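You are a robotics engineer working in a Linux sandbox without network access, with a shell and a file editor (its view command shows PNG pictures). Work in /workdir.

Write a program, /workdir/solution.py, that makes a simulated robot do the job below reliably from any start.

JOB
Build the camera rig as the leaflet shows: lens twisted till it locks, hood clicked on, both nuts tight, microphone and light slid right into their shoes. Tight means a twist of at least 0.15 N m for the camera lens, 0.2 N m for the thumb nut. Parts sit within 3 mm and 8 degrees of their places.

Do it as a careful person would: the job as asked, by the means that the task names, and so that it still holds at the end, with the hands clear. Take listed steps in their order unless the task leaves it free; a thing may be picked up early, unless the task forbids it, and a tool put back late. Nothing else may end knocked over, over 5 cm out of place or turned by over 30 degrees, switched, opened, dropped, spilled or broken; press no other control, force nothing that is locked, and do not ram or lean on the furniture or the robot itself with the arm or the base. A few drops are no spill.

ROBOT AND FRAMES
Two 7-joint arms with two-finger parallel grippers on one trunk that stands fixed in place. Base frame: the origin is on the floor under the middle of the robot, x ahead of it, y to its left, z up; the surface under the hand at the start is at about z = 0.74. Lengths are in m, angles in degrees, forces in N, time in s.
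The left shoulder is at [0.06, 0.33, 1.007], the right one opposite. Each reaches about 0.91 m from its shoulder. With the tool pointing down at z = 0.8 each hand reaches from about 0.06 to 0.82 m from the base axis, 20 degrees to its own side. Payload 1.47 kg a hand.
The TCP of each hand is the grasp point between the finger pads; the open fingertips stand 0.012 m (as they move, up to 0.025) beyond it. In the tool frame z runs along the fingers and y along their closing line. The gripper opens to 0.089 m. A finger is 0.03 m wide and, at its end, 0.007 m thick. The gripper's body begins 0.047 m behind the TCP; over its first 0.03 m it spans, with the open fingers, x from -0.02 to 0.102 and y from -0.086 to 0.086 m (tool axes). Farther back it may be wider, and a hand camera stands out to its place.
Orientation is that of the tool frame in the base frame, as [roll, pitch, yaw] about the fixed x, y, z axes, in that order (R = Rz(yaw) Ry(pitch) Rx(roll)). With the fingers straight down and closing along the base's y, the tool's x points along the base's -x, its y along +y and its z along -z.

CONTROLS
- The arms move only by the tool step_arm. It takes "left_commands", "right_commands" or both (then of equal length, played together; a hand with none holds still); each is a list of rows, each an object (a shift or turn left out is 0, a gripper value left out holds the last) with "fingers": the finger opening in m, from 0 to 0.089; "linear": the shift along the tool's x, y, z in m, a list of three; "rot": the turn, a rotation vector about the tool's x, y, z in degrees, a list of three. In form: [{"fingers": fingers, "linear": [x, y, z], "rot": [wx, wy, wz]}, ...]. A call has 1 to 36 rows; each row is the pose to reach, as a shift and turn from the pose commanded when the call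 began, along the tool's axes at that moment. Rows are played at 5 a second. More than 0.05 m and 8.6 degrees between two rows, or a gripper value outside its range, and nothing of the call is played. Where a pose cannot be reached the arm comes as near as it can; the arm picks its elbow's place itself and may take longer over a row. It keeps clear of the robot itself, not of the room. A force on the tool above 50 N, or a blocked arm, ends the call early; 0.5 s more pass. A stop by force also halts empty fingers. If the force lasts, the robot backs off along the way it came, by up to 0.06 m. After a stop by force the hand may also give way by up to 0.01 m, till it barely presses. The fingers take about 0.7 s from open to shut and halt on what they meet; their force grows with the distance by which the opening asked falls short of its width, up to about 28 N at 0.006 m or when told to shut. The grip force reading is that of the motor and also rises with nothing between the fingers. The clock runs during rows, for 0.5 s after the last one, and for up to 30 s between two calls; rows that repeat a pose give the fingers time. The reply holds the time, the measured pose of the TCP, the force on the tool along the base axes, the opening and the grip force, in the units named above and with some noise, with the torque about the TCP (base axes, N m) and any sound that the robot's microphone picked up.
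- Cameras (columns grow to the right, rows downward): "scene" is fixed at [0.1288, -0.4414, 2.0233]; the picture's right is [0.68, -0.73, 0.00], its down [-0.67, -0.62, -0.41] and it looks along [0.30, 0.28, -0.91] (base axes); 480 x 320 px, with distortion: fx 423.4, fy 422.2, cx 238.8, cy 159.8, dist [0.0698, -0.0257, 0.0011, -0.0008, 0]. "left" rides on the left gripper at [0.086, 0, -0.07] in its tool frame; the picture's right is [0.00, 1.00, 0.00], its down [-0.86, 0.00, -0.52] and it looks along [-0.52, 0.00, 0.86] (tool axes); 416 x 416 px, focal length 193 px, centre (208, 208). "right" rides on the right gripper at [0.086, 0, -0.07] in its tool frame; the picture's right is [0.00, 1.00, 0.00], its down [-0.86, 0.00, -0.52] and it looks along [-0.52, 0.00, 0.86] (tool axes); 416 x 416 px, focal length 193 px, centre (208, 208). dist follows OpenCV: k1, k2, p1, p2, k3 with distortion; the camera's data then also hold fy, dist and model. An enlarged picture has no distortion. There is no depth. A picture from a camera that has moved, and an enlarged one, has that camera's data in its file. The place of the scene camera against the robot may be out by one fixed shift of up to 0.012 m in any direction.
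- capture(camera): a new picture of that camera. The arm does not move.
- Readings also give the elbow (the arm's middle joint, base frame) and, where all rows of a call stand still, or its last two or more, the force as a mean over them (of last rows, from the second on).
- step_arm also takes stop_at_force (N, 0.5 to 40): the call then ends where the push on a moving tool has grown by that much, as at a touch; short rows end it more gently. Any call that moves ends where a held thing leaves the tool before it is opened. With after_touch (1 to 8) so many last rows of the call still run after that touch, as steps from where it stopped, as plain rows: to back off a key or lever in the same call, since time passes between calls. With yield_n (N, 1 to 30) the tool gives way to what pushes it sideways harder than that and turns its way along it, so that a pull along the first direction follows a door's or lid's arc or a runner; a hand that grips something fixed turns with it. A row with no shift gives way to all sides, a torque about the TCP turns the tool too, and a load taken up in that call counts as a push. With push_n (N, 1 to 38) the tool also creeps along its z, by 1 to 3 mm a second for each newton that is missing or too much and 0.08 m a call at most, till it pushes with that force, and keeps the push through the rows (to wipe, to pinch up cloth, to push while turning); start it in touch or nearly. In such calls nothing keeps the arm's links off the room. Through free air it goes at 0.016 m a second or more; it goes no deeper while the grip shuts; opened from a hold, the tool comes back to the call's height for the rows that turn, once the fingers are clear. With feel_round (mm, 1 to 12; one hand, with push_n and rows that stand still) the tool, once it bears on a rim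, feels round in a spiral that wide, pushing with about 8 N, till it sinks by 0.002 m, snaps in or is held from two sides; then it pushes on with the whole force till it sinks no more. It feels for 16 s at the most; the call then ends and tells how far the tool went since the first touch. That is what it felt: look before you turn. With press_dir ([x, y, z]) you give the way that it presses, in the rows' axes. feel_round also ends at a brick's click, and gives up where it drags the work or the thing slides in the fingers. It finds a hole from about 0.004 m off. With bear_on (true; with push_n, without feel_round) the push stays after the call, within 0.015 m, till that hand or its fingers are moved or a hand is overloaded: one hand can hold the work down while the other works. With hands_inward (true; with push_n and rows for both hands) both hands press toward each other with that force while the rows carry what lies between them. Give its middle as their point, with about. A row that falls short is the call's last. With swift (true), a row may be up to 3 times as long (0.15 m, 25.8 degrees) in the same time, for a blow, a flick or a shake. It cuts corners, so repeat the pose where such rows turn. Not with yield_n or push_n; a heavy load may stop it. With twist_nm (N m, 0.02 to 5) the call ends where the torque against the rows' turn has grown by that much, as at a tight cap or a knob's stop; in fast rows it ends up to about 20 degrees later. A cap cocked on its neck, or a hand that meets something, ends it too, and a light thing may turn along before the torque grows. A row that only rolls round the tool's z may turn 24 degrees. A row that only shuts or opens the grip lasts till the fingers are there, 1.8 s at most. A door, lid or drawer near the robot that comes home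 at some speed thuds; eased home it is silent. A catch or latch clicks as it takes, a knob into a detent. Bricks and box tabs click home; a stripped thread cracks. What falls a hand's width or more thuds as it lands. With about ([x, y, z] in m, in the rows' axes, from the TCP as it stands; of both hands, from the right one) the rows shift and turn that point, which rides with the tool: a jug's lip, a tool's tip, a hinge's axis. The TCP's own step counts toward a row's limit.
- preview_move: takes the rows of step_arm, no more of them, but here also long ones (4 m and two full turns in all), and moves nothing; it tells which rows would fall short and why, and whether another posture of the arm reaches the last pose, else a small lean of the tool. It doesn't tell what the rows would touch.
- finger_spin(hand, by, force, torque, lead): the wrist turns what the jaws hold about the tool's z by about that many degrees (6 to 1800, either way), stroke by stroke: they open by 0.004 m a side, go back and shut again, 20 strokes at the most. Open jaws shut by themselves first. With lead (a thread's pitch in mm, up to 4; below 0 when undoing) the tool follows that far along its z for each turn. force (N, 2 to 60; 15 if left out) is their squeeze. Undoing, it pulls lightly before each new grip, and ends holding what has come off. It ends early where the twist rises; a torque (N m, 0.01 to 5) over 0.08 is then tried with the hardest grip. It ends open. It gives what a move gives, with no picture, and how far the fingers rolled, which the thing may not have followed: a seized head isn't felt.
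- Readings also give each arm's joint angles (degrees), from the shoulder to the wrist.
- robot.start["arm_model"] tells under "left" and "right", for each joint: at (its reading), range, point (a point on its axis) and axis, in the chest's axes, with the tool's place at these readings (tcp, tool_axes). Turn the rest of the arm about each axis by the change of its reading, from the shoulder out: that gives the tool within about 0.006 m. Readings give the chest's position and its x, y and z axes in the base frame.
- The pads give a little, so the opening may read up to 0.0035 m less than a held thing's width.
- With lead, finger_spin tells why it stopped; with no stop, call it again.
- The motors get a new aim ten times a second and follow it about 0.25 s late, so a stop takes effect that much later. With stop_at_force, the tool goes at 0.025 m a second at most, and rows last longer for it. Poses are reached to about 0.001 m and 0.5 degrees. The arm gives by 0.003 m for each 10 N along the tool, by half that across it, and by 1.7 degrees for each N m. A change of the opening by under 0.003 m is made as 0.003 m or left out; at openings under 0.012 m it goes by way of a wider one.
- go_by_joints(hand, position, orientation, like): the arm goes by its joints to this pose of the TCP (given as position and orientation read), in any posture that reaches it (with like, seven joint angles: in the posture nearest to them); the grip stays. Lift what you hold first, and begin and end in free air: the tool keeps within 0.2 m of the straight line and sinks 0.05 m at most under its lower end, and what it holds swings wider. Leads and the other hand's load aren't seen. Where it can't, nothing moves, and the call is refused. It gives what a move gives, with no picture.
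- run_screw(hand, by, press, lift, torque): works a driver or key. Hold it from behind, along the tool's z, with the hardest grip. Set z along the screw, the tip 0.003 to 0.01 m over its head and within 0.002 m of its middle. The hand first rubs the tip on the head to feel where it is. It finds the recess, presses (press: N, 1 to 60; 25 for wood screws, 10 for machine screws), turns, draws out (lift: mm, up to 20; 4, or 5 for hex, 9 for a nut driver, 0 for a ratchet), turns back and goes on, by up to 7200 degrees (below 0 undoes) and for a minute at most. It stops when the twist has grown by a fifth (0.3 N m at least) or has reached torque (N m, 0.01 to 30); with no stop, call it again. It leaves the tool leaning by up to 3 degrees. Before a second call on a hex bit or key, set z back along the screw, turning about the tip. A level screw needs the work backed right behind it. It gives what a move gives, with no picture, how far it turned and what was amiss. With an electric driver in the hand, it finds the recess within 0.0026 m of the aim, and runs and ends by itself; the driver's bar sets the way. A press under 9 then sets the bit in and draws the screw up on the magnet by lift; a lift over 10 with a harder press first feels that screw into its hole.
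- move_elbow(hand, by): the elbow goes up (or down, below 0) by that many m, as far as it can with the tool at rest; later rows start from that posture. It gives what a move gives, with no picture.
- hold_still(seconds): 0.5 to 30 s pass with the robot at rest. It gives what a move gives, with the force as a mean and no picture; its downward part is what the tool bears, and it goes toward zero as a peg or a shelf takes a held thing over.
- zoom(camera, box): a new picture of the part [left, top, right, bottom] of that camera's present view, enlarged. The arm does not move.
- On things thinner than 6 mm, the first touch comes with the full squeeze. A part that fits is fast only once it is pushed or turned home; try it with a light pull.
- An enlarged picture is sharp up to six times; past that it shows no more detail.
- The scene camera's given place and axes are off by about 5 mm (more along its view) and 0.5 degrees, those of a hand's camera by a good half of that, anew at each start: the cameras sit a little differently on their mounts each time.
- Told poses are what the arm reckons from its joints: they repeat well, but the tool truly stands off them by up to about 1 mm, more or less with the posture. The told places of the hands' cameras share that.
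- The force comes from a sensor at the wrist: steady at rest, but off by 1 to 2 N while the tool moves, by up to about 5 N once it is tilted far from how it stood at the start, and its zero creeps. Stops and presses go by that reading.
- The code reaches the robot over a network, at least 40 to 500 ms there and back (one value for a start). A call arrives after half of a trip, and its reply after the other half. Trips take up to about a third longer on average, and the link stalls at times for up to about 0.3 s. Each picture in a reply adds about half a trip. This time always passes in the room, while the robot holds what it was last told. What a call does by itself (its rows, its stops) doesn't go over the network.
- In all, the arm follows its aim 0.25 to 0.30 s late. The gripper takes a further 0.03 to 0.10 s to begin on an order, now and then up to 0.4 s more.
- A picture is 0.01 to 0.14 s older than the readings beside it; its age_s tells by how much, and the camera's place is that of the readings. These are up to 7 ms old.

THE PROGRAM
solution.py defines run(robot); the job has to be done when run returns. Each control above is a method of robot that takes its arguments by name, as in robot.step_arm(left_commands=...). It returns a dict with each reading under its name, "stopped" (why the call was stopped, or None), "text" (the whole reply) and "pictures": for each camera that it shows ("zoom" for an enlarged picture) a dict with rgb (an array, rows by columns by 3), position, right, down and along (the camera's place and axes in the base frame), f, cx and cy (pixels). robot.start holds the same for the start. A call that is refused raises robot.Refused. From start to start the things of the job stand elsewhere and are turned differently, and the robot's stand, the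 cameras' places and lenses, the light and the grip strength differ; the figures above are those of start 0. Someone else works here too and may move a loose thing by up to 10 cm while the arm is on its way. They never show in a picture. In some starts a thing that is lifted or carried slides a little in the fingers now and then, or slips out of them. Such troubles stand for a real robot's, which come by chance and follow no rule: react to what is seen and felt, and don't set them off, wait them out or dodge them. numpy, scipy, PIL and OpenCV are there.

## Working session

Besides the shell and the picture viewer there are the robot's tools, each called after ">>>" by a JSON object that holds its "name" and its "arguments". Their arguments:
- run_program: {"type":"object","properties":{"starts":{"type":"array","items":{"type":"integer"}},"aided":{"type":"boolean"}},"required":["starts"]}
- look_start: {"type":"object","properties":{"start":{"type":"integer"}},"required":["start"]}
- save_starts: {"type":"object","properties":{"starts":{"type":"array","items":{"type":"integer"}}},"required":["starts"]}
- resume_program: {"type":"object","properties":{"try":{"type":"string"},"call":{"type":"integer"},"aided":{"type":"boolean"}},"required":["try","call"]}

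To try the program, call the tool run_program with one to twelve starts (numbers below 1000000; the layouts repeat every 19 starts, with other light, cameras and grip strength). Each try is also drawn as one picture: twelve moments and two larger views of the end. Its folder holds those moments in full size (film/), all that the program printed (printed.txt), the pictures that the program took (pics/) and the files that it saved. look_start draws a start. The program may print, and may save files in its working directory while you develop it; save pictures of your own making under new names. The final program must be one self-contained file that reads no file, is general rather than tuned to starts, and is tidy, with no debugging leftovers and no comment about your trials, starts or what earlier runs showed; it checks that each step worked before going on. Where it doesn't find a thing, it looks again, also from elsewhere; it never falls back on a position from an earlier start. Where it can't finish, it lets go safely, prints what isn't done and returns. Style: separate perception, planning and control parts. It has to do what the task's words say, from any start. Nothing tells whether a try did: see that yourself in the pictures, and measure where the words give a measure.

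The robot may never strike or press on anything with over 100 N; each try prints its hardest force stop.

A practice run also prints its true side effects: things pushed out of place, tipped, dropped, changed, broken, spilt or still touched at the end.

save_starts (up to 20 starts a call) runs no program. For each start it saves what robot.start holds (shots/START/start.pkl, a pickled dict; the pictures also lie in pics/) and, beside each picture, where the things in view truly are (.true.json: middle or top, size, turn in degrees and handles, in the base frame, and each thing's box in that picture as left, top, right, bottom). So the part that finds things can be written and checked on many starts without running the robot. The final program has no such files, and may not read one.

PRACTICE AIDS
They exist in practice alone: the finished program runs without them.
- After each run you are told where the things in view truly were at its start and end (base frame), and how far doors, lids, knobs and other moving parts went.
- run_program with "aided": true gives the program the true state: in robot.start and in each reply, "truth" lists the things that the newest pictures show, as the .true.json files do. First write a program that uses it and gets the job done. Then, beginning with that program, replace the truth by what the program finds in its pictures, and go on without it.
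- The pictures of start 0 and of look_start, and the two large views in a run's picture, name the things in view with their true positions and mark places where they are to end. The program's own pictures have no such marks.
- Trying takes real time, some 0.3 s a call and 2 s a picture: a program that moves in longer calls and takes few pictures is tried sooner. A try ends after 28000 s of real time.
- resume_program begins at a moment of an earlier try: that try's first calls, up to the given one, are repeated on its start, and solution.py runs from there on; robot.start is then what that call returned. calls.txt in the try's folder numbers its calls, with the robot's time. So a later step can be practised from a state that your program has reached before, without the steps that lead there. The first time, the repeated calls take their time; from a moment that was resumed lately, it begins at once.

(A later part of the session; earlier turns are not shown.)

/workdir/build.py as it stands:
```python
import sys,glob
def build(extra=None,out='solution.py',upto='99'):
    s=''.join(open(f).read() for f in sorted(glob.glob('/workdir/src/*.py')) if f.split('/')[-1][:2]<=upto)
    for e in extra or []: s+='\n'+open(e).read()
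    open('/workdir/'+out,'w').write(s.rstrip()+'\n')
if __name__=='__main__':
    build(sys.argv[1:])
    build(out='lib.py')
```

```bash
cd /workdir; cat src/45_plan.py | tail -n +301
```

```text
            reach = self.reach(hand, tools, gap, points)
            if reach and self.reach(hand, [tools[-1] @ shift(z=-0.06), tools[-1]], gap, points):
                reach.grasp, reach.twin = grasp, twin
                return reach
        return None

    def holds(self, thing, where=None):
        """The hands and grasps that a thing is or can be held with, as (cost, hand, grasp, pick options)."""
        if where is None and isinstance(thing.carrier, Hand):
            return [(0.0, thing.carrier, Grasp(inverse(thing.local), thing.carrier.gap), None)]
        where = thing.pose if where is None else where
        points = np.vstack([self.obstacles(thing), apply(where, thing.kind.shape_at(where).cloud)])
        points = points[np.linalg.norm(points - where[:3, 3], axis=1) < 0.35]
        rated = [(hand, grasp, self.pick_costs(thing, where, hand, grasp, points))
                 for hand in self.world.hands for grasp in grasps_of(thing.kind)]
        return sorted(((o[0][0], hand, grasp, o) for hand, grasp, o in rated if o), key=lambda h: h[0])

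    def direct(self, thing, holds, site):
        """A pick (None if it is held) and a placing by one hand."""
        points = self.obstacles(thing)
        near = points[np.linalg.norm(points - site.seat[:3, 3], axis=1) < 0.4]
        rated = [(cost, hand, grasp, picks, self.place_costs(thing, site, hand, grasp, near))
                 for cost, hand, grasp, picks in holds]
        for _, hand, grasp, picks, places in sorted((r for r in rated if r[4]), key=lambda r: r[0] + r[4][0][0])[:25]:
            place = self.place_reach(site, hand, grasp, places, points, None if picks else hand.pose)
            pick = place and picks and self.pick_reach(hand, grasp, picks, points, place.poses[1])
            if pick or place and not picks:
                return pick, None, place
        return None

    def meeting(self, thing, grasps, points):
        """Reaches for both hands, with their grasps, to a place in the air where one takes a thing from the other."""
        left, right = (grasps[hand].tool for hand in self.world.hands)
        centring = inverse(frame(right[:3, 2] - left[:3, 2], left[:3, 2] + right[:3, 2], (left + right)[:3, 3] / 2))
        tree, options = cKDTree(points), []
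        for lean, swing, x, z in itertools.product((0, 25, 50, -25), (0, 25, -25), (0.42, 0.48), (0.84, 0.88, 0.94, 1.03)):
            where = shift(x, 0, z) @ turn(EZ, swing) @ turn(EY, -lean) @ frame(EY, -EZ) @ centring
            if self.load_room(thing, where, tree) > 0.03 and all(
                    clearance(where @ g.tool, g.opening(0.014), points) > 0.015 for g in grasps.values()):
                options.append((sum(self.ease(hand, where @ g.tool) for hand, g in grasps.items()) + 15 * z, where))
        for _, where in sorted(options, key=lambda o: o[0])[:5]:
            reaches = [self.reach(hand, [where @ g.tool @ shift(z=-0.12), where @ g.tool], g.opening(0.014), points)
                       for hand, g in grasps.items()]
            if all(reaches):
                a, b = reaches
                a.grasp, b.grasp = grasps.values()
                ends = [self.postures(reach.hand, reach.poses)[-1] for reach in reaches]
                if self.separation(a.hand, ends[0], a.gap, ends[1], b.gap) > 0:
                    return reaches
        return None

    def relayed(self, thing, holds, site):
        """A pick, a meeting of the hands and a placing by the second hand."""
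        points = self.obstacles(thing)
        near = points[np.linalg.norm(points - site.seat[:3, 3], axis=1) < 0.4]
        places = [(hand, grasp, self.place_costs(thing, site, hand, grasp, near))
                  for hand in self.world.hands for grasp in grasps_of(thing.kind)]
        pairs = [(first[0] + second[2][0][0] + second[1].cost, first, second) for first in holds[:30] for second in places
                 if second[2] and second[0] is not first[1]
                 and 70 < angle_between(first[2].tool[:3, 2], second[1].tool[:3, 2]) < 150]
        barred = set()
        for _, (_, giver, given, picks), (taker, taken, options) in sorted(pairs, key=lambda p: p[0])[:300]:
            if barred & {(giver, given), (taken, taker)}:
                continue
            clouds = [gripper_cloud(given.tool @ shift(z=-back), given.opening(0.014)) for back in (0, 0.02)]
            if min(clearance(taken.tool @ shift(z=-back), taken.opening(0.014), np.vstack(clouds), False)
                   for back in (0, 0.02)) < 0.002:
                continue
            place = self.place_reach(site, taker, taken, options, points)
            meeting = place and self.meeting(thing, {giver: given, taker: taken}, points)
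            pick = meeting and picks and self.pick_reach(giver, given, picks, points, meeting[0].poses[-1])
            if pick or meeting and not picks:
                return pick, meeting, place
            if meeting or not place:
                barred.add((giver, given) if meeting else (taken, taker))
        return None

    def transfer(self, thing, site, where=None):
        """How to bring a thing to a site: a pick, a meeting and a placing; the first two may be None."""
        holds = self.holds(thing, where)
        return self.direct(thing, holds, site) or self.relayed(thing, holds, site)

    def regrasp(self, thing):
        """A way to take a part that has entered its host, with a grasp that can finish the joint."""
        points = self.obstacles(thing)
        options = [(cost + grasp.cost, hand, grasp, twin) for hand in self.world.hands for grasp in grasps_of(thing.kind)
                   for cost, twin in self.place_costs(thing, rig_site(thing), hand, grasp, points)]
        for _, hand, grasp, twin in sorted(options, key=lambda o: o[0])[:20]:
            tool = thing.pose @ twin @ grasp.tool
            reach = self.reach(hand, [tool @ shift(z=-0.085), tool], grasp.opening(self.RELEASE_ROOM), points)
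            if reach:
                reach.grasp, reach.twin = grasp, twin
                return reach
        return None

    # ---- making room

    def blockers(self, thing, site):
        """The loose parts that keep a thing from being brought to a site; the way that they bar is reserved."""
        others = [t for t in self.world.loose() if t.host and t is not thing and not t.kind.holder]
        for other in others:
            other.found = False
        pick, meeting, place = self.transfer(thing, site) or (None, None, None)
        for other in others:
            other.found = True
        tools = [(tool, reach.gap) for reach in (pick, *(meeting or ()), place) if reach for tool in in_between(reach.poses)]
        self.reserved = np.vstack([self.reserved] + [gripper_cloud(*tool)[::9] for tool in tools])
        return [other for other in others if any(clearance(*tool, other.cloud(), False) < 0.002 for tool in tools)]

    def base_site(self):
        """Where the base should stand, lens side toward the robot and both posts in easy reach; None if it does."""
        base, nuts = self.world.base, [self.world.things[side + " nut"] for side in ("left", "right")]
        facing = base.pose if base.pose[0, 1] > 0 else base.pose @ turn(EZ, 180)
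        taken = cKDTree(self.obstacles(base))
        for step in sorted(itertools.product(np.arange(0, -0.09, -0.01), np.arange(-8, 9) * 0.01), key=np.linalg.norm):
            where = moved(facing, (*step, 0))
            if (not any(step) or self.load_room(base, where, taken) > 0.005) and all(
                    any(self.ease(hand, raised(where @ nut.seat @ twin @ DOWN, 0.11)) < 0.5
                        for hand in self.world.hands for twin in nut.kind.twins) for nut in nuts):
                facing = where
                break
        return None if np.allclose(facing, base.pose) else table_site(facing)

    def front_zone(self, length=0.135):
        """Points in front of the base where the lens and the hood need room."""
        grid = np.mgrid[-0.045:0.046:0.01, -length:-0.05:0.01].reshape(2, -1).T
        return apply(self.world.base.pose, np.column_stack([grid, 0 * grid[:, 0]]))

    def in_the_way(self):
        """The loose parts that stand where the lens and the hood need room."""
        zone = cKDTree(self.front_zone()[:, :2])
        return [thing for thing in self.world.loose()
                if thing.name not in ("base", "lens") and zone.query(thing.cloud()[:, :2])[0].min() < 0.006]

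    def hemmed_in(self):
        """The loose parts that could not be taken to their places once the parts before them are on the rig."""
        parts = {thing: thing.local for thing in self.world.loose() if thing.host}
        hemmed = []
        for thing in parts:
            if not (thing.kind.holder or self.transfer(thing, rig_site(thing)) or self.stopover(thing, rig_site(thing))):
                hemmed.append(thing)
            thing.put(thing.goal(), thing.host)
        for thing, where in parts.items():
            thing.put(where)
        return hemmed

    def spots(self, thing):
        """Free places on the table to stand a thing, the handiest first; failing those, where it was taken."""
        base, bare = self.world.base, self.world.bare
        reserved = self.reserved[self.reserved[:, 2] < TABLE_Z + np.ptp(thing.kind.cloud[:, 2]) + 0.01]
        taken = cKDTree(np.vstack([self.obstacles(thing), self.front_zone(), reserved])[:, :2])
        radius = np.linalg.norm((thing.kind.cloud - thing.kind.middle)[:, :2], axis=1).max()
        places = bare[::11]
        places = places[places[:, 0] < base.pose[0, 3] + 0.05]
        room = np.minimum(taken.query(places)[0] - radius, 0.05)
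        rim = radius * np.array([(np.cos(a), np.sin(a)) for a in np.linspace(0, 2 * np.pi, 8, endpoint=False)])
        good = (room > 0.012) & (cKDTree(bare).query(places[:, None] + rim)[0].max(1) < 0.003)
        if thing.carrier is None and thing.pose[2, 2] > 0.9:
            good &= np.linalg.norm(places - thing.middle()[:2], axis=1) > 0.04
        costs = np.linalg.norm(places - (0.45, base.pose[1, 3] / 2), axis=1) - 6 * room
        if not self.world.things["hood"].done:
            costs += 0.3 * (cKDTree(self.front_zone(0.3)[:, :2]).query(places)[0] < radius + 0.02)
        chosen = []
        for place in places[good][np.argsort(costs[good])]:
            if all(np.linalg.norm(place - c) > 0.05 for c in chosen):
                chosen.append(place)
        return chosen[:8] if chosen or not thing.carrier else [thing.last_seen[:2]]

    def stopover(self, thing, onward=None):
        """A site on the table for a thing and the plan to get it there; from there it can go onward.

        With no onward site and no proper way to stand it, it is let go on the table in the attitude that it has.
        """
        holds, kind, spots = self.holds(thing), thing.kind, self.spots(thing)
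        choices = list(itertools.product(((self.direct, 32), (self.relayed, 8)), kind.stands(thing.pose)))
        as_it_is = (self.direct, 32), (kind.lying(pose(thing.pose[:3, :3])), np.eye(4))
        for (way, count), (rest, lean) in choices + ([] if onward else [as_it_is]):
            yaws = [0] if kind.round and abs((rest @ lean)[2, 2]) > 0.99 else [-90, 90, 0, 180]
            sites = [table_site(flat_pose(*spot, yaw) @ shift(*-apply(rest, kind.middle)[:2]) @ rest, lean)
                     for spot in spots for yaw in yaws]
            plans = ((site, plan) for site in sites[:count] if (plan := way(thing, holds, site)))
            for site, plan in itertools.islice(plans, 12):
                if not onward or self.transfer(thing, onward, site.seat):
                    return site, plan
        return None

    # ---- looking and steadying

    def stations(self, hand, near=None):
        """Viewpoints over a hand's half of the table, or round a point."""
        if near is None:
            rows = ((0.42, 22), (0.57, 22), (0.72, 26))
            places = [(x, y, tilt) for k, y in enumerate((0.17, -0.02) if hand.side > 0 else (-0.40, -0.21))
                      for x, tilt in rows[::1 - 2 * k]]
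        else:
            places = [(min(near[0] + dx, 0.74), near[1] + dy, 26) for dx, dy in
                      ((-0.13, 0.11), (0.05, 0.11), (-0.04, 0), (0.05, -0.11), (-0.13, -0.11))
                      if self.world.load(hand.other) or (near[1] + dy > -0.05) == (hand.side > 0)]
        for x, y, tilt in places:
            tool = turn(EY, -tilt) @ turn(EZ, 180) @ DOWN
            tool = moved(tool, (max(x, 0.36), y, 1.1) - apply(tool, hand.mount[:3, 3]))
            joints = self.kin[hand].best(tool, hand.joints, 0.3)[0]
            if joints is not None:
                yield Reach(hand, [tool], joints, WIDEST)

    def calibration_tour(self, hand):
        """Viewpoints over the base with the hand turned and tilted in different ways."""
        point = apply(self.world.base.pose, (0, 0, 0.02))
        outward = unit((point - self.kin[hand].shoulder) * (1, 1, 0))
        heading = np.degrees(np.arctan2(outward[1], outward[0]))
        for yaw, tilt in ((180, 42), (100, 25), (20, 15), (-20, 0), (-100, 25)):
            for more in (0, 10, 20):
                tool = turn(np.cross(outward, EZ), tilt + more) @ turn(EZ, heading + yaw * hand.side) @ DOWN
                camera = tool @ hand.mount
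                distance = (GATE_Z - 0.005 + camera[2, 3] - point[2]) / -camera[2, 2]
                tool = moved(tool, point - apply(camera @ turn(EX, 10), (0, 0, distance)))
                tool = raised(tool, GATE_Z - tool[2, 3])
                joints = self.kin[hand].best(tool, hand.joints, 0.3)[0]
                if joints is not None and tool[0, 3] < point[0] + 0.1:
                    yield Reach(hand, [tool], joints, WIDEST)
                    break

    def insight(self, thing, tool, eye):
        """How much a view from an eye tells of a held thing's sliding and swinging, as a matrix."""
        at = tool @ thing.local
        points, across = thing.shape.outline(apply(inverse(at), eye))
        points, across = apply(thing.local, points), across @ thing.local[:3, :3].T
        covers = [(t.shape, t.pose) for t in self.world.known() if t.fitted]
        for shape, where in covers + [(gripper_shape(round(thing.carrier.gap, 3)), tool)]:
            shown = ~shape.hides(apply(inverse(where) @ tool, points), apply(inverse(where), eye), MM)
            points, across = points[shown], across[shown]
        slopes = np.column_stack([across[:, ::2], np.cross(points, across)[:, 1] / 0.03])
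        return slopes.T @ slopes

    def keeps_apart(self, reach, busy):
        """Whether a reach keeps clear of the other arm, where that is and at its busy poses."""
        hand, other = reach.hand, reach.hand.other
        working = [self.kin[other].best(tool, other.joints, 40)[0] for tool in busy]
        return all(self.separation(hand, joints, reach.gap, others, other.gap) > 0
                   for joints in self.postures(hand, reach.poses)[::-2] for others in [other.joints] + working if others is not None)

    def lookout(self, hand, thing, busy):
        """A viewpoint that adds most to what the other hand's camera sees of its load, at its first busy pose."""
        target, points, options = apply(busy[0] @ thing.local, thing.kind.middle), self.obstacles(), []
        own = self.insight(thing, busy[0], (busy[0] @ hand.other.mount)[:3, 3]) + np.eye(3)
        for heading, dip in itertools.product(range(0, 360, 30), (25, 45)):
            way = (turn(EZ, heading) @ turn(EY, dip))[:3, 0]
            if way[0] > -0.5 and way[1] * hand.side < 0.5:
                gain = np.log(np.linalg.det(own + self.insight(thing, busy[0], target - 0.3 * way)))
                for roll, distance in itertools.product(range(0, 360, 45), (0.27, 0.35)):
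                    camera = frame(-EZ, way, target - distance * way) @ turn(EZ, roll) @ turn(EX, -20)
                    tool = camera @ inverse(hand.mount)
                    if tool[2, 2] < -0.2:
                        options.append((0.6 * self.ease(hand, tool) - gain + 5 * distance, tool))
        for cost, tool in sorted(options, key=lambda o: o[0])[:40]:
            reach = cost < np.inf and clearance(tool, WIDEST, points) > 0.019 and self.reach(hand, [tool], WIDEST, points)
            if reach and self.keeps_apart(reach, busy) and next(self.routes(reach), None):
                return reach
        return None

    def steadying(self, hand, thing, pinches, busy):
        """A grasp that holds a fitted thing still and keeps clear of the other hand at its busy poses."""
        points, other = self.obstacles(), hand.other
        points = np.vstack([points] + [gripper_cloud(tool, other.gap + self.RELEASE_ROOM) for tool in busy])
        options = [(self.rate(hand, [thing.pose @ g.tool], g.opening(0.012), points) + g.cost, g)
                   for g in grasps_of(thing.kind, pinches)]
        for cost, grasp in sorted(options, key=lambda o: o[0])[:20]:
            tool, gap = thing.pose @ grasp.tool, grasp.opening(0.012)
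            reach = cost < np.inf and self.reach(hand, [tool @ shift(z=-0.085), tool], gap, points)
            if reach and self.keeps_apart(reach, busy):
                reach.grasp = grasp
                return reach
        return None
```

```bash
cd /workdir; cat src/60_arms.py src/70_handle.py
```

```text
# ======================================================================================
# Control: the arms
# ======================================================================================

class Arms:
    """The robot's calls, in poses of the base frame; every reply updates the hands and counts the catches heard."""

    def __init__(self, robot, hands):
        self.robot, self.hands, self.catches = robot, hands, 0
        self.read(robot.start)
        for hand in hands:
            hand.aim = hand.pose

    def read(self, reading):
        self.reading = reading
        for hand in self.hands:
            rotation = Rotation.from_euler("xyz", reading[hand.name + "_orientation"], degrees=True)
            hand.pose = pose(rotation.as_matrix(), reading[hand.name + "_position"])
            hand.joints = np.array(reading[hand.name + "_joint angles"], float)
            hand.gap = float(np.clip(reading[hand.name + "_finger_gap"], 0, 0.089))
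            hand.force = np.array(reading.get(hand.name + "_mean force", reading[hand.name + "_force"]))
            hand.torque = np.array(reading[hand.name + "_ft_torque"])
        self.catches += any(line.startswith("heard") and ("snap" in line or "click" in line)
                            for line in reading["text"].split("\n"))

    def call(self, control, **arguments):
        try:
            self.read(getattr(self.robot, control)(**arguments))
        except self.robot.Refused as refusal:
            raise Refusal(f"{control} was refused: {refusal}") from refusal
        stopped = self.reading["stopped"]
        for words, meaning in (("passed its limit", "a hand ran into something"), ("left the tool", "it slipped")):
            if words in (stopped or ""):
                for hand in self.hands:
                    hand.aim = hand.pose
                raise Trouble(meaning)
        return stopped

    @staticmethod
    def rows(hand, poses):
        return [{"linear": step[:3, 3].tolist(), "rot": rotation_vector(step).tolist()}
                for step in (inverse(hand.aim) @ p for p in poses)]

    def can_follow(self, hand, poses):
        """Whether the arm, from its present posture, reaches all along a way."""
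        with contextlib.suppress(self.robot.Refused):
            reply = self.robot.preview_move(**{hand.name + "_commands": self.rows(hand, poses)})
            return "every row is in reach" in reply["text"]
        return False

    def play(self, hand, poses, fingers=None, **options):
        """Plays one row for each pose; gives why the call stopped, or None."""
        start, rows = hand.aim, self.rows(hand, poses)
        if fingers is not None:
            rows[0]["fingers"] = float(fingers)
        stopped = self.call("step_arm", **{hand.name + "_commands": rows}, **options)
        if stopped and "row's line" in stopped:
            line = [blend(a, b, s) for a, b in zip([start] + poses, poses) for s in np.linspace(0, 1, 9)]
            hand.aim = min(line, key=lambda p: np.dot(difference(p, hand.pose), (1, MM)))
        elif stopped or "push_n" in options or "out of reach" in self.reading["text"]:
            hand.aim = hand.pose
        else:
            hand.aim = poses[-1]
        return stopped

    def follow(self, hand, poses, stride=0.025, sweep=6.0, fingers=None, **options):
        """Goes along straight lines through the poses, by so many metres and degrees a row at most."""
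        rows = []
        for a, b in zip([hand.aim] + poses, poses):
            n = int(max(np.array(difference(a, b)) / (stride, sweep))) + 1
            rows += [blend(a, b, (k + 1) / n) for k in range(n)]
        rows.append(rows[-1])
        for k in range(0, len(rows), 34):
            stopped = self.play(hand, rows[k:k + 34], fingers, **options)
            if stopped:
                return stopped
        return None

    def glide(self, hand, poses, **options):
        """A move through free air, which has to arrive."""
        stopped = self.follow(hand, poses, **options)
        if not stopped and np.any(np.greater(difference(hand.pose, poses[-1]), (2 * MM, 1))):
            hand.aim = hand.pose
            stopped = self.follow(hand, poses[-1:], **options)
        distance, angle = difference(hand.pose, poses[-1])
        if stopped or distance > 4 * MM or angle > 3:
            hand.aim = hand.pose
            raise Trouble(f"the {hand.name} hand did not get to its pose ({stopped or 'it fell short'})")

    def settle(self, hand, target):
        """Goes to a pose close by as exactly as the arm can."""
        aim = target
        for _ in range(3):
            self.play(hand, [aim] * 2)
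            distance, angle = difference(hand.pose, target)
            if distance < 0.5 * MM and angle < 0.3:
                return
            aim = aim @ blend(np.eye(4), inverse(hand.pose) @ target, 0.7)

    def touch(self, hand, target, force, stride=0.004, **options):
        """Goes toward a pose till the push has grown by the force; tells whether it touched."""
        return bool(self.follow(hand, [target], stride, stop_at_force=force, **options))

    def swing(self, hand, target, joints):
        """Goes to a pose by the joints, into the posture given."""
        angles = Rotation.from_matrix(target[:3, :3]).as_euler("xyz", degrees=True)
        stopped = self.call("go_by_joints", hand=hand.name, position=target[:3, 3].tolist(),
                            orientation=angles.tolist(), like=joints.tolist())
        arrived = not stopped and difference(hand.pose, target)[0] < 4 * MM
        hand.aim = target if arrived else hand.pose
        if not arrived:
            raise Trouble(f"the {hand.name} arm did not get to its pose ({stopped or 'it fell short'})")

    def set_fingers(self, hand, gap):
        self.play(hand, [hand.aim], gap)

    def press(self, hand, direction, force, **options):
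        """Presses along a direction of the base frame, standing still."""
        way = hand.aim[:3, :3].T @ direction
        return self.play(hand, [hand.aim] * 5, push_n=force, press_dir=way.tolist(), **options)

    def nudge(self, hand, step):
        """Shifts the aim by a short step and reads the force at rest."""
        aim = moved(hand.aim, step)
        self.play(hand, [blend(hand.aim, aim, 0.5)] + [aim] * 4)

    def relax(self, hand, free, limit=2.5):
        """Gives way till the force is as it was in free air, so that the hand won't spring when it lets go."""
        for _ in range(6):
            load = hand.force - free
            if np.linalg.norm(load) < limit:
                break
            self.nudge(hand, 0.45 * MM * load)
        if difference(hand.aim, hand.pose)[0] > 3 * MM:
            hand.aim = hand.pose

    def spin(self, hand, degrees, torque, lead):
        """Turns what the jaws hold about the tool's z, stroke by stroke; tells whether it came tight."""
        stopped = self.call("finger_spin", hand=hand.name, by=degrees, torque=torque, lead=lead)
        hand.aim = hand.pose
        if "nothing" in (stopped or ""):
            raise Trouble("the fingers lost what they were turning")
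        return "rose to the torque" in (stopped or "")


# ======================================================================================
# Control: looking for things, taking them and carrying them
# ======================================================================================

class Handler:
    """Moves the hands about and brings things from where they lie to where they are wanted."""

    def __init__(self, robot):
        self.world = World()
        self.arms = Arms(robot, self.world.hands)
        self.eyes = Eyes(robot, self.world)
        self.planner = Planner(self.world, robot.start)
        self.last_reach = None

    # ---- moving about

    def rise(self, hand):
        """Lifts a hand from where it is into free air, as far as its posture lets it."""
        if hand.pose[2, 3] < GATE_Z - 0.01:
            clear = raised(hand.aim, np.clip(0.86 - hand.aim[2, 3], 0.01, 0.09))
            self.arms.follow(hand, [clear, self.planner.gate(hand, clear)], stride=0.02)
            if hand.pose[2, 3] < GATE_Z - 0.1:
                clear = self.planner.eased(hand)
                self.arms.follow(hand, [clear, self.planner.gate(hand, clear)], stride=0.02)
            self.check_load(hand)

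    def back_off(self, hand, distance=0.06):
        self.arms.glide(hand, [hand.aim @ shift(z=-distance)], stride=0.012)

    def withdraw(self, hand):
        """Opens an unladen hand a little and draws it back from whatever it is at."""
        self.arms.set_fingers(hand, min(hand.gap + 0.01, WIDEST))
        self.back_off(hand)

    def travel(self, reach):
        """Takes a hand to the gate of a reach, by way of its home or a middle posture where need be."""
        hand = reach.hand
        self.rise(hand)
        if np.abs(hand.joints - reach.joints).max() < 8 and difference(hand.aim, reach.poses[0])[0] < MM:
            return
        for route in self.planner.routes(reach):
            try:
                for tool, joints in route:
                    self.arms.swing(hand, tool, joints)
            except Refusal:
                continue
            return self.check_load(hand)
        raise Trouble(f"there is no free way for the {hand.name} arm")

    def park(self, hand):
        self.travel(self.planner.homes[hand])

    def make_room(self, hand):
        """Sends the other hand home; where this one is in its way, it goes home first."""
        try:
            self.park(hand.other)
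        except Trouble:
            self.park(hand)
            self.park(hand.other)

    def enter(self, reach, count, alone=True):
        """Takes a hand to the gate of a reach and on through so many of its poses."""
        hand, self.last_reach = reach.hand, reach
        if alone:
            self.make_room(hand)
        self.travel(reach)
        self.arms.glide(hand, reach.poses[:count + 1], stride=0.02, fingers=None if self.world.load(hand) else reach.gap)

    def carry(self, reach, inward):
        """Takes a laden hand to the first of some poses: low over the things if it can, else by the reach's gate."""
        hand, self.last_reach = reach.hand, reach
        self.make_room(hand)
        ways = self.planner.low_ways(hand, inward[0])
        way = next((way for way in ways if self.arms.can_follow(hand, way + inward[1:])), None)
        if not way:
            self.travel(reach)
        self.arms.glide(hand, way or inward[:1], stride=0.02)
        self.check_load(hand)

    def check_load(self, hand):
        thing = self.world.load(hand)
        if thing and hand.gap < 0.5 * thing.width:
            thing.lose()
            raise Trouble(f"the {thing.name} slipped out of the fingers")

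    # ---- looking for things

    def scan(self, near=None):
        """Views of the table from above by the free hands: all of it, or enlarged ones of the part near a point."""
        views = []
        area = None if near is None else (*near[:2], TABLE_Z + 0.03) + 0.15 * np.vstack([np.eye(3)[:2], -np.eye(3)[:2]])
        for hand in self.world.hands:
            for reach in self.planner.stations(hand, near) if not self.world.load(hand) else ():
                self.make_room(hand)
                self.travel(reach)
                if hand.gap < WIDEST - 0.005:
                    self.arms.set_fingers(hand, WIDEST)
                views.append(self.eyes.look(hand, area))
        return views

    def calibrate(self):
        base, views = self.world.base, []
        for hand in self.world.hands[::-1]:
            self.make_room(hand)
            for reach in self.planner.calibration_tour(hand):
                self.travel(reach)
                views.append(self.eyes.look(hand, base.cloud()))
        return self.eyes.calibrate(views)

    def survey(self):
        """Finds all the parts and the room round them, and measures the hands' cameras on the base."""
        world = self.world
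        for _ in range(3):
            views = self.scan()
            self.eyes.search(Chart(views), [world.base], 0.15, 1)
            if world.base.known and self.calibrate():
                break
            world.base.lose()
        else:
            raise Trouble("the base was not found")
        chart = Chart(views)
        self.eyes.search(chart, world.lost(), 0.2, 1)
        for thing in world.lost():
            with contextlib.suppress(Trouble):
                self.find(thing)
        world.clutter, world.bare = chart.room(world.known())

    def find(self, thing):
        """Looks for a lost thing near its last place, then all over the table."""
        for near, least in ((thing.last_seen, 0.33), (None, 0.3), (thing.last_seen, 0.2)):
            if not thing.known:
                views = self.scan(near)
                self.eyes.review(views)
                self.eyes.search(Chart(views, self.world.known()), self.world.lost(), least)
        if not thing.known:
            raise Trouble(f"the {thing.name} was not found")

    # ---- taking and passing

    def grip(self, thing, hand, grasp):
        """Shuts the fingers on a thing and checks that it is between them."""
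        self.arms.set_fingers(hand, 0)
        if abs(hand.gap - grasp.width) > min(0.005, 0.6 * grasp.width):
            self.arms.set_fingers(hand, grasp.opening(0.016))
            self.back_off(hand)
            raise Trouble(f"the fingers did not close on the {thing.name} as expected")

    def close_in(self, hand, tool):
        """The last stretch to a grasp; it ends at a touch."""
        self.arms.touch(hand, tool, 6, 0.005)
        if difference(hand.pose, tool)[0] > 0.004:
            self.back_off(hand, 0.05)
            raise Trouble("a finger touched something on its way in")

    def take_hold(self, thing, reach):
        """Grips a loose thing, measuring it twice on the way."""
        hand, planned = reach.hand, thing.pose
        self.enter(reach, 1)
        for back in (0.04, 0):
            if not self.eyes.locate([self.eyes.look(hand, thing.surroundings())], thing):
                thing.lose()
                raise Trouble(f"the {thing.name} is not where it was")
            tool = thing.pose @ inverse(planned) @ reach.poses[-1]
            if not self.planner.still_fits(reach, tool):
                raise Trouble(f"the {thing.name} lies otherwise than planned")
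            if back:
                self.arms.glide(hand, [tool @ shift(z=-0.085), tool @ shift(z=-back)], stride=0.01)
        self.close_in(hand, tool)
        self.grip(thing, hand, reach.grasp)
        if thing.shape is thing.kind.with_holder:
            self.world.clutter = np.vstack([self.world.clutter, thing.cloud()[thing.cloud()[:, 2] < TABLE_Z + 0.02]])
        thing.take(hand, tool @ inverse(reach.grasp.tool))

    def pick(self, thing, reach):
        self.take_hold(thing, reach)
        self.arms.glide(reach.hand, [raised(reach.hand.aim, 0.03)], stride=0.008)
        self.check_load(reach.hand)

    def inspect_held(self, thing, needed=True):
        """Measures how a thing lies in its hand."""
        hand = thing.carrier
        if not self.eyes.locate_held([self.eyes.look(hand, thing.surroundings())], thing) and needed:
            raise Trouble(f"the {thing.name} does not show in the fingers")

    def hand_over(self, thing, give, take):
        giver, taker = give.hand, take.hand
        self.carry(give, give.poses[-1:])
        self.inspect_held(thing)
        self.enter(take, 1, alone=False)
        views = [self.eyes.look(hand, thing.surroundings()) for hand in (taker, giver)]
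        seen = self.eyes.locate_held(views, thing)
        tool = thing.pose @ take.grasp.tool
        if not seen or clearance(tool, take.gap, gripper_cloud(giver.pose, giver.gap), False) < -0.002:
            raise Trouble(f"the {thing.name} does not lie right for the other hand")
        self.arms.glide(taker, [tool @ shift(z=-0.1), tool @ shift(z=-0.045)], stride=0.012)
        self.close_in(taker, tool)
        self.grip(thing, taker, take.grasp)
        self.arms.set_fingers(giver, give.gap)
        thing.take(taker, tool @ inverse(take.grasp.tool))
        self.back_off(giver, 0.12)

    def bring(self, thing, site, plan=None):
        """Gets a thing into a hand that can take it to a site; gives that hand's reach."""
        for _ in range(6):
            if not thing.carrier and not plan:
                thing.ground()
            plan = plan or self.planner.transfer(thing, site)
            if not plan:
                self.clear_way(thing, site)
                continue
            (pick, meeting, place), plan = plan, None
            if pick:
                self.pick(thing, pick)
            if meeting:
                self.hand_over(thing, *meeting)
            self.inspect_held(thing, site.exact)
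            if np.all(np.less(difference(inverse(thing.local), place.grasp.tool), (0.008, 12))):
                return place
        raise Trouble(f"there is no way to bring the {thing.name} to its place")

    # ---- setting down

    def let_go(self, thing, hand, host=None):
        self.arms.set_fingers(hand, min(thing.width + self.planner.RELEASE_ROOM, WIDEST))
        thing.put(thing.goal() if host else thing.pose, host)
        self.back_off(hand)

    def leave_at(self, thing, hand, where):
        """Lets go of a thing on the table and checks that it stays."""
        self.let_go(thing, hand)
        thing.put(where)
        if not self.eyes.locate([self.eyes.look(hand, thing.surroundings())], thing):
            thing.lose()
            raise Trouble(f"the {thing.name} did not stay where it was set down")

    def set_down(self, thing, site, plan=None):
        """Stands a thing on the table, lowering it till the table bears it.

        Where the arm can't make up for the thing's swinging in the fingers, the table rights it.
        """
        place = self.bring(thing, site, plan)
        hand = place.hand
        tools = site.tools(Grasp(inverse(thing.local), thing.width), place.twin)
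        if not self.planner.postures(hand, tools):
            tools = place.poses[1:]
        self.carry(place, tools)
        weight = max(-hand.force[2], 0)
        for _ in range(3):
            self.arms.touch(hand, raised(tools[-1], -0.006), weight + 3)
            self.check_load(hand)
            if hand.pose[2, 3] < tools[-1][2, 3] + 0.004:
                break
        self.leave_at(thing, hand, site.seat @ place.twin)

    def slide_to(self, thing, site):
        """Slides a loose thing a short way over the table."""
        plan = self.planner.direct(thing, self.planner.holds(thing), site)
        if not plan:
            raise Trouble(f"the {thing.name} can't be taken where it is")
        self.take_hold(thing, plan[0])
        hand, free = thing.carrier, thing.carrier.force
        self.arms.touch(hand, moved(hand.aim, (site.seat - thing.pose)[:3, 3] * (1.1, 1.1, 0)), 20, 0.002)
        self.arms.relax(hand, free)
        self.leave_at(thing, hand, thing.pose)

    def put_down(self, thing):
        """Lowers a held thing onto free table in the attitude that it has, and lets go."""
        hand = thing.carrier
        self.rise(hand)
        for spot in self.planner.spots(thing)[:1]:
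            self.arms.glide(hand, [moved(hand.aim, (*spot - thing.middle()[:2], 0))])
        self.arms.touch(hand, raised(hand.aim, TABLE_Z - 0.005 - thing.cloud()[:, 2].min()), 6, 0.005)
        self.let_go(thing, hand)
        thing.lose()

    def clear_way(self, thing, site):
        """Sets aside what keeps a thing from a site, or else the thing itself, so as to take it another way."""
        blockers = self.planner.blockers(thing, site)
        if not blockers or thing.carrier:
            self.set_aside(thing, None if blockers else site)
        for blocker in blockers:
            self.set_aside(blocker)

    def set_aside(self, thing, onward=None):
        """Moves a thing to a free spot, as upright as may be; best to one from which it can go on to a site."""
        found = onward and self.planner.stopover(thing, onward) or self.planner.stopover(thing)
        if not found:
            raise Trouble(f"there is no place to set the {thing.name} down")
        self.set_down(thing, *found)
```

```bash
cd /workdir; cat src/80_job.py
```

```text
# ======================================================================================
# Control: joining parts
# ======================================================================================

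class Fitter(Handler):
    """Joins a part to the rig, in one of the ways that the leaflet shows, and checks the joint."""

    LENS_TWIST, NUT_TWIST = 0.28, 0.35
    SPIRAL = [(0.62 * MM * np.sqrt(k) * np.cos(2.4 * k), 0.62 * MM * np.sqrt(k) * np.sin(2.4 * k)) for k in (0, *range(2, 36))]
    CAMERA_HOLDS = tuple(Pinch((x, 19, 22), EZ, 44, (14, 8)) for x in (-45, 45))

    def __init__(self, robot):
        super().__init__(robot)
        self.watching = False
        self.asides = itertools.cycle((0, 0, 0.0012, 0, -0.0012))

    # ---- lining up

    def views_of(self, thing, hand):
        """Pictures of a part and its seat by the hand at work, and by the other one if it is watching."""
        area = np.vstack([thing.surroundings(), apply(thing.goal(), thing.kind.cloud), thing.host.cloud()])
        views = [self.eyes.look(h, area) for h in ((hand, hand.other) if self.watching else (hand,))]
        if not self.eyes.locate_rig(views):
            self.world.base.lose()
            raise Trouble("the base does not show where it was")
        return views

    def sight(self, thing):
        """Measures a held part and the rig in the same pictures."""
        self.check_load(thing.carrier)
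        if not self.eyes.locate_held(self.views_of(thing, thing.carrier), thing):
            raise Trouble(f"the {thing.name} does not show in the fingers")

    def sight_seated(self, thing, hand):
        """Measures a part that was left on the rig; one that has not entered its host counts as loose."""
        if not self.eyes.locate_seated(self.views_of(thing, hand), thing):
            thing.lose()
            raise Trouble(f"the {thing.name} does not show in its place")
        if not thing.has_entered():
            thing.put(thing.pose)
            raise Trouble(f"the {thing.name} is not in its place")

    def post_watch(self, thing, busy):
        """Brings the free hand's camera to a place from which it sees the work from another side."""
        reach = self.planner.lookout(thing.carrier.other, thing, busy)
        if reach:
            self.enter(reach, 1, alone=False)
        self.watching = reach is not None

    def retake(self, thing):
        """Takes hold of a part whose joint is not finished; gives the hand's reach."""
        reach = self.planner.regrasp(thing)
        if not reach:
            raise Trouble(f"the {thing.name} can't be taken where it is")
        self.enter(reach, 1)
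        self.sight_seated(thing, reach.hand)
        where = thing.pose @ reach.twin
        self.arms.glide(reach.hand, [where @ reach.grasp.tool @ shift(z=-back) for back in (0.085, 0.04)], stride=0.01)
        self.close_in(reach.hand, where @ reach.grasp.tool)
        self.grip(thing, reach.hand, reach.grasp)
        thing.take(reach.hand, where)
        return reach

    @contextlib.contextmanager
    def lined_up(self, thing):
        """Brings a part just before its seat, or takes it where it is if it has entered that already.

        Gives the hand and its poses for moves in the seat's frame. After trouble, the hand takes the part
        back the way it came, or leaves it there if it is caught.
        """
        site, fresh, self.watching = rig_site(thing), not thing.fitted, False
        place = self.bring(thing, site) if fresh else self.retake(thing)
        hand, way = place.hand, site.way

        def tool(move):
            return thing.goal() @ move @ place.twin @ inverse(thing.local)

        if fresh:
            self.carry(place, [tool(move) for move in way])
            self.post_watch(thing, [tool(way[1]), tool(way[-1]), tool(way[-1]) @ shift(z=-0.06), place.poses[0]])
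            self.sight(thing)
            self.arms.glide(hand, [tool(way[0])], stride=0.01)
        free = hand.force
        try:
            if fresh:
                self.arms.touch(hand, tool(way[1]), 4)
                self.sight(thing)
                self.arms.settle(hand, tool(way[1]))
            yield hand, tool
        except FAULTS as trouble:
            if thing.carrier is not hand:
                self.withdraw(hand)
            elif any(self.arms.touch(hand, tool(move), 4) for move in way[1::-1]) and thing.has_entered():
                self.arms.relax(hand, free)
                self.let_go(thing, hand, thing.host)
            elif isinstance(trouble, WrongEnd):
                thing.put(thing.pose @ thing.kind.end_over, hand)
            raise
        self.confirm(thing, hand)

    @contextlib.contextmanager
    def steadied(self, hand, thing, pinches, busy):
        """Has a hand hold a fitted part still while the other hand works at the busy poses."""
        reach = self.planner.steadying(hand, thing, pinches, busy)
        if not reach:
            raise Trouble(f"the {thing.name} can't be held still")
        self.enter(reach, 1, alone=False)
        self.close_in(hand, reach.poses[-1])
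        self.grip(thing, hand, reach.grasp)
        self.watching = True
        try:
            yield
        finally:
            self.watching = False
            self.withdraw(hand)
            self.rise(hand)

    # ---- pushing and checking

    def slide_home(self, thing, hand, target, force=5):
        """Moves a part straight into a loose seat till it bears there; on the rim, it feels for the way in."""
        direction, free = -thing.goal()[:3, :3] @ unit(thing.entry), hand.force
        for search in (3, 3, 5, None):
            short = (target - hand.pose)[:3, 3] @ direction
            touched = self.arms.touch(hand, moved(hand.aim, (max(short, 0) + 0.007) * direction), force)
            self.check_load(hand)
            short = (target - hand.pose)[:3, 3] @ direction
            if -0.004 < short < 0.002 and (touched or (free - hand.force) @ direction > 1.5):
                return
            if short < 0 or not search:
                break
            self.arms.press(hand, direction, 8, feel_round=search)
            self.arms.relax(hand, free)
        raise Trouble(f"the {thing.name} did not go into its place")

    def taps(self, thing, hand, tool, start, enough, force):
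        """Eases a part in where a firm push would shift the rig: after each tap on the rim it tries beside that.

        Yields whenever the part seems to be in: near enough its seat, or clearly deeper than on the rim.
        """
        outside, tried, step = tool(shift(z=start)), [], 0.0022
        if thing.has_entered():
            yield
        for aside in self.SPIRAL:
            if tried and tried[-1][0] - tried[0][0] > step:
                aside = tried.pop(0)[1]
            self.arms.glide(hand, [outside], stride=0.003)
            self.arms.settle(hand, tool(shift(*aside, start)))
            outside = hand.aim
            self.arms.touch(hand, moved(outside, -0.014 * thing.goal()[:3, 2]), force, 0.001)
            self.check_load(hand)
            level = thing.misfit()[0]
            if level < enough or tried and level < tried[-1][0] - step:
                yield
            else:
                tried = sorted(tried + [(level, aside)])
        raise Trouble(f"the {thing.name} did not go into its place")

    def shove(self, hand, direction, free, limit, step, steps):
        """Pushes step by step, giving way sideways, till a catch is heard or the push reaches a limit."""
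        catches = self.arms.catches
        for _ in range(steps):
            load = hand.force - free
            if self.arms.catches > catches or -load @ direction > limit:
                break
            self.arms.nudge(hand, step * direction + 0.2 * MM * (load - (load @ direction) * direction))

    def holds_fast(self, hand, direction, free):
        """Tries a joint with a light pull."""
        start = hand.aim
        for _ in range(3):
            self.arms.nudge(hand, 0.002 * direction)
            if (free - hand.force) @ direction > 2:
                self.arms.nudge(hand, (start - hand.aim)[:3, 3])
                return True
        return False

    def confirm(self, thing, hand):
        """Checks in pictures that a part sits in its place."""
        self.sight_seated(thing, hand)
        if not thing.is_home():
            raise Trouble(f"the {thing.name} is not all the way in")
        thing.local, thing.done = thing.seat, True

    # ---- the kinds of joint

    def drop_in(self, thing):
        """Lowers a part into its brackets or over the posts."""
        with self.lined_up(thing) as (hand, tool):
            free = hand.force
            self.slide_home(thing, hand, tool(np.eye(4)))
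            self.arms.relax(hand, free * (1, 1, 0))
            self.let_go(thing, hand, thing.host)

    def twist_on(self, lens):
        """Pushes the lens into the mount and turns it clockwise, stroke by stroke, till it is tight."""
        with self.lined_up(lens) as (hand, tool):
            free = hand.force
            for _ in self.taps(lens, hand, tool, 0.008, 0.0022, 2.5):
                centre, axis = lens.pose[:3, 3], lens.pose[:3, 2]
                self.shove(hand, -axis, free, 1.0, 0.0007, 2)
                start = hand.aim
                if self.twist(hand, centre, axis) or self.holds_fast(hand, axis, free):
                    break
            lens.put(lens.goal(), lens.host)
            for _ in range(5):
                self.arms.set_fingers(hand, lens.width + 0.01)
                self.arms.glide(hand, [start], sweep=5)
                self.arms.set_fingers(hand, 0)
                if self.twist(hand, centre, axis):
                    return self.let_go(lens, hand, lens.host)
            raise Trouble("the lens did not lock")

    def twist(self, hand, centre, axis):
        """One clockwise stroke about an axis, slow where the torque rises; tells whether it came tight."""
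        def turn_by(degrees):
            self.arms.play(hand, [turn_about(centre, axis, -degrees) @ hand.aim] * 4)
            return hand.moment(centre, axis)

        slack = turn_by(0)
        stroke = [turn_about(centre, axis, -degrees) @ hand.aim for degrees in range(2, 41, 2)]
        if not self.arms.play(hand, stroke + stroke[-1:] * 2, twist_nm=0.15):
            return False
        return any(turn_by(1.5) - slack > self.LENS_TWIST for _ in range(10))

    def click_on(self, hood):
        """Pushes the hood onto the lens till it clicks, while the other hand holds the camera."""
        with self.lined_up(hood) as (hand, tool):
            with self.steadied(hand.other, self.world.things["camera"], self.CAMERA_HOLDS, [tool(np.eye(4))]):
                if not hood.has_entered():
                    self.sight(hood)
                    self.arms.settle(hand, tool(shift(z=0.009)))
                free, inward, catches = hand.force, -hood.goal()[:3, 2], self.arms.catches
                self.slide_home(hood, hand, tool(shift(z=0.001)))
                if self.arms.catches == catches:
                    self.shove(hand, inward, free, 32, 0.003, 9)
                self.arms.relax(hand, free)
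                if self.arms.catches == catches and not self.holds_fast(hand, -inward, free):
                    raise WrongEnd("the hood does not click with this end")
                self.let_go(hood, hand, hood.host)

    def screw_on(self, nut):
        """Sets a nut on its post's thread and spins it down tight."""
        with self.lined_up(nut) as (hand, tool):
            free = hand.force
            next(self.taps(nut, hand, tool, 0.016, 0.0085, 4))
            self.arms.relax(hand, free, 1.2)
            if nut.misfit()[0] < 0.004 and not self.holds_fast(hand, EZ, free):
                raise WrongEnd(f"the {nut.name} does not take the thread with this end")
            nut.put(nut.goal(), nut.host)
            if not any(self.arms.spin(hand, 900, self.NUT_TWIST, 1.15) for _ in range(5)):
                raise Trouble(f"the {nut.name} did not come tight")
            self.back_off(hand)

    def slide_in(self, thing):
        """Sets a foot on the bar, toe first, and slides it along that into its shoe, up to the stop.

        It is let go even if it sticks: standing by itself sets it straight for the next try.
        """
        with self.lined_up(thing) as (hand, tool):
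            free, along = hand.force, thing.goal()[:3, 1]
            if not thing.has_entered():
                start = shift(next(self.asides), -0.0235, 0) @ turn_about((0, 0.01, 0), EX, -1)
                self.arms.settle(hand, tool(raised(start, 0.004)))
                if not self.arms.touch(hand, tool(raised(start, -0.005)), 2, 0.002):
                    raise Trouble(f"the {thing.name} did not meet the bar")
                self.arms.nudge(hand, -0.0006 * EZ)
            self.arms.touch(hand, moved(hand.aim, (thing.misfit()[0] + 0.0055) * along), 5, 0.002)
            self.shove(hand, along, free, 4.5, 0.0015, 16)
            self.arms.relax(hand, free)
            self.check_load(hand)
            self.let_go(thing, hand, thing.host)

    def slot_in(self, thing):
        """Lays the filter against the light's face and slides it down that into the slot."""
        with self.lined_up(thing) as (hand, tool):
            if not thing.has_entered():
                self.arms.touch(hand, tool(shift(0, -0.003, 0.0375)), 4, 0.002)
                self.arms.touch(hand, tool(shift(0, 0.002, 0.0375)), 1.5, 0.001)
            self.slide_home(thing, hand, tool(np.eye(4)), 4)
            self.let_go(thing, hand, thing.host)


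# ======================================================================================
# The job
# ======================================================================================

class Builder(Fitter):
    """Works through the leaflet; after trouble it goes on with the first step that is not done."""

    TRIES = 7

    def __init__(self, robot):
        super().__init__(robot)
        self.base_site, self.way_made, self.failures = None, False, collections.Counter()
        self.leaflet = [(self.world.things[name], join) for name, join in [
            ("battery", self.drop_in), ("camera", self.drop_in), ("lens", self.twist_on), ("hood", self.click_on),
            ("left grip", self.drop_in), ("right grip", self.drop_in), ("bar", self.drop_in),
            ("left nut", self.screw_on), ("right nut", self.screw_on),
            ("microphone", self.slide_in), ("light", self.slide_in), ("filter", self.slot_in)]]

    def next_step(self):
        """The thing to deal with next and how; None when all parts are on."""
        base = self.world.base
        if self.base_site:
            return base, self.place_base
        if self.world.things["camera"].done and not self.way_made:
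            return base, self.make_way
        return next(((thing, join) for thing, join in self.leaflet if not thing.done), None)

    def place_base(self, base):
        """Brings the base to where the arms can build on it; it is lifted only to be turned."""
        distance, angle = difference(base.pose, self.base_site.seat)
        if distance > 0.008 and not base.carrier:
            self.slide_to(base, table_site(moved(base.pose, (self.base_site.seat - base.pose)[:3, 3])))
        if angle > 20 or base.carrier:
            self.set_down(base, self.base_site)
        self.base_site = None

    def make_way(self, _):
        """Sets aside the parts that would hinder the work, or that the growing rig would hem in."""
        for listing in (self.planner.in_the_way, self.planner.hemmed_in):
            for thing in listing():
                any(self.attempt(thing, self.set_aside) for _ in range(2))
        self.way_made = True

    def attempt(self, thing, step):
        """Tries a step once, with the hands free of other things; tells whether it worked."""
        try:
            for load in map(self.world.load, self.world.hands):
                if load and (load is not thing or self.failures[thing] % 3 == 2):
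                    self.set_aside(load)
            for needed in (self.world.base, thing):
                self.find(needed)
            step(thing)
            return True
        except FAULTS as trouble:
            print(f"{thing.name}: {trouble}")
            self.recover()
            return False

    def recover(self):
        """Gets the hands into free air after trouble, and shuns the pose at which it came."""
        if self.last_reach:
            self.planner.shunned.append((self.last_reach.hand, self.last_reach.poses[-1]))
        for hand in self.world.hands:
            with contextlib.suppress(Trouble):
                self.check_load(hand)
            with contextlib.suppress(Trouble):
                if not self.world.load(hand) and hand.pose[2, 3] < GATE_Z - 0.1:
                    self.withdraw(hand)
                self.rise(hand)

    def build(self):
        self.survey()
        self.base_site = self.planner.base_site()
        while step := self.next_step() or self.inspect():
            self.work(*step)

    def inspect(self):
        """Looks the finished rig over; gives the step that has to be done again, if any."""
        self.eyes.review(self.scan(self.world.base.middle()))
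        self.failures.update(thing for thing, _ in self.leaflet if not thing.done)
        return self.next_step()

    def work(self, thing, step):
        self.world.pair_up()
        if self.failures[thing] >= self.TRIES:
            raise Trouble(f"giving up on the {thing.name}")
        if not self.attempt(thing, step):
            self.failures[thing] += 1

    def leave(self):
        """Sets down what is still held and takes the hands away."""
        for hand, way in itertools.product(self.world.hands, (self.set_aside, self.set_aside, self.put_down)):
            try:
                if self.world.load(hand):
                    way(self.world.load(hand))
            except FAULTS:
                self.recover()
        for hand in self.world.hands:
            with contextlib.suppress(Trouble):
                self.make_room(hand)


def run(robot):
    builder = Builder(robot)
    try:
        builder.build()
    except FAULTS as trouble:
        print(trouble)
    builder.leave()
    undone = [thing.name for thing, _ in builder.leaflet if not thing.done]
    print("Not done: " + ", ".join(undone) if undone else "The rig is built.")
```

```bash
cd /workdir; python3 build.py; cp solution.py dev/solution_052.py; rm -rf dev/src_052; cp -r src dev/src_052; python3 -c "import solution"; wc -l solution.py
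```

```text
2808 solution.py
```

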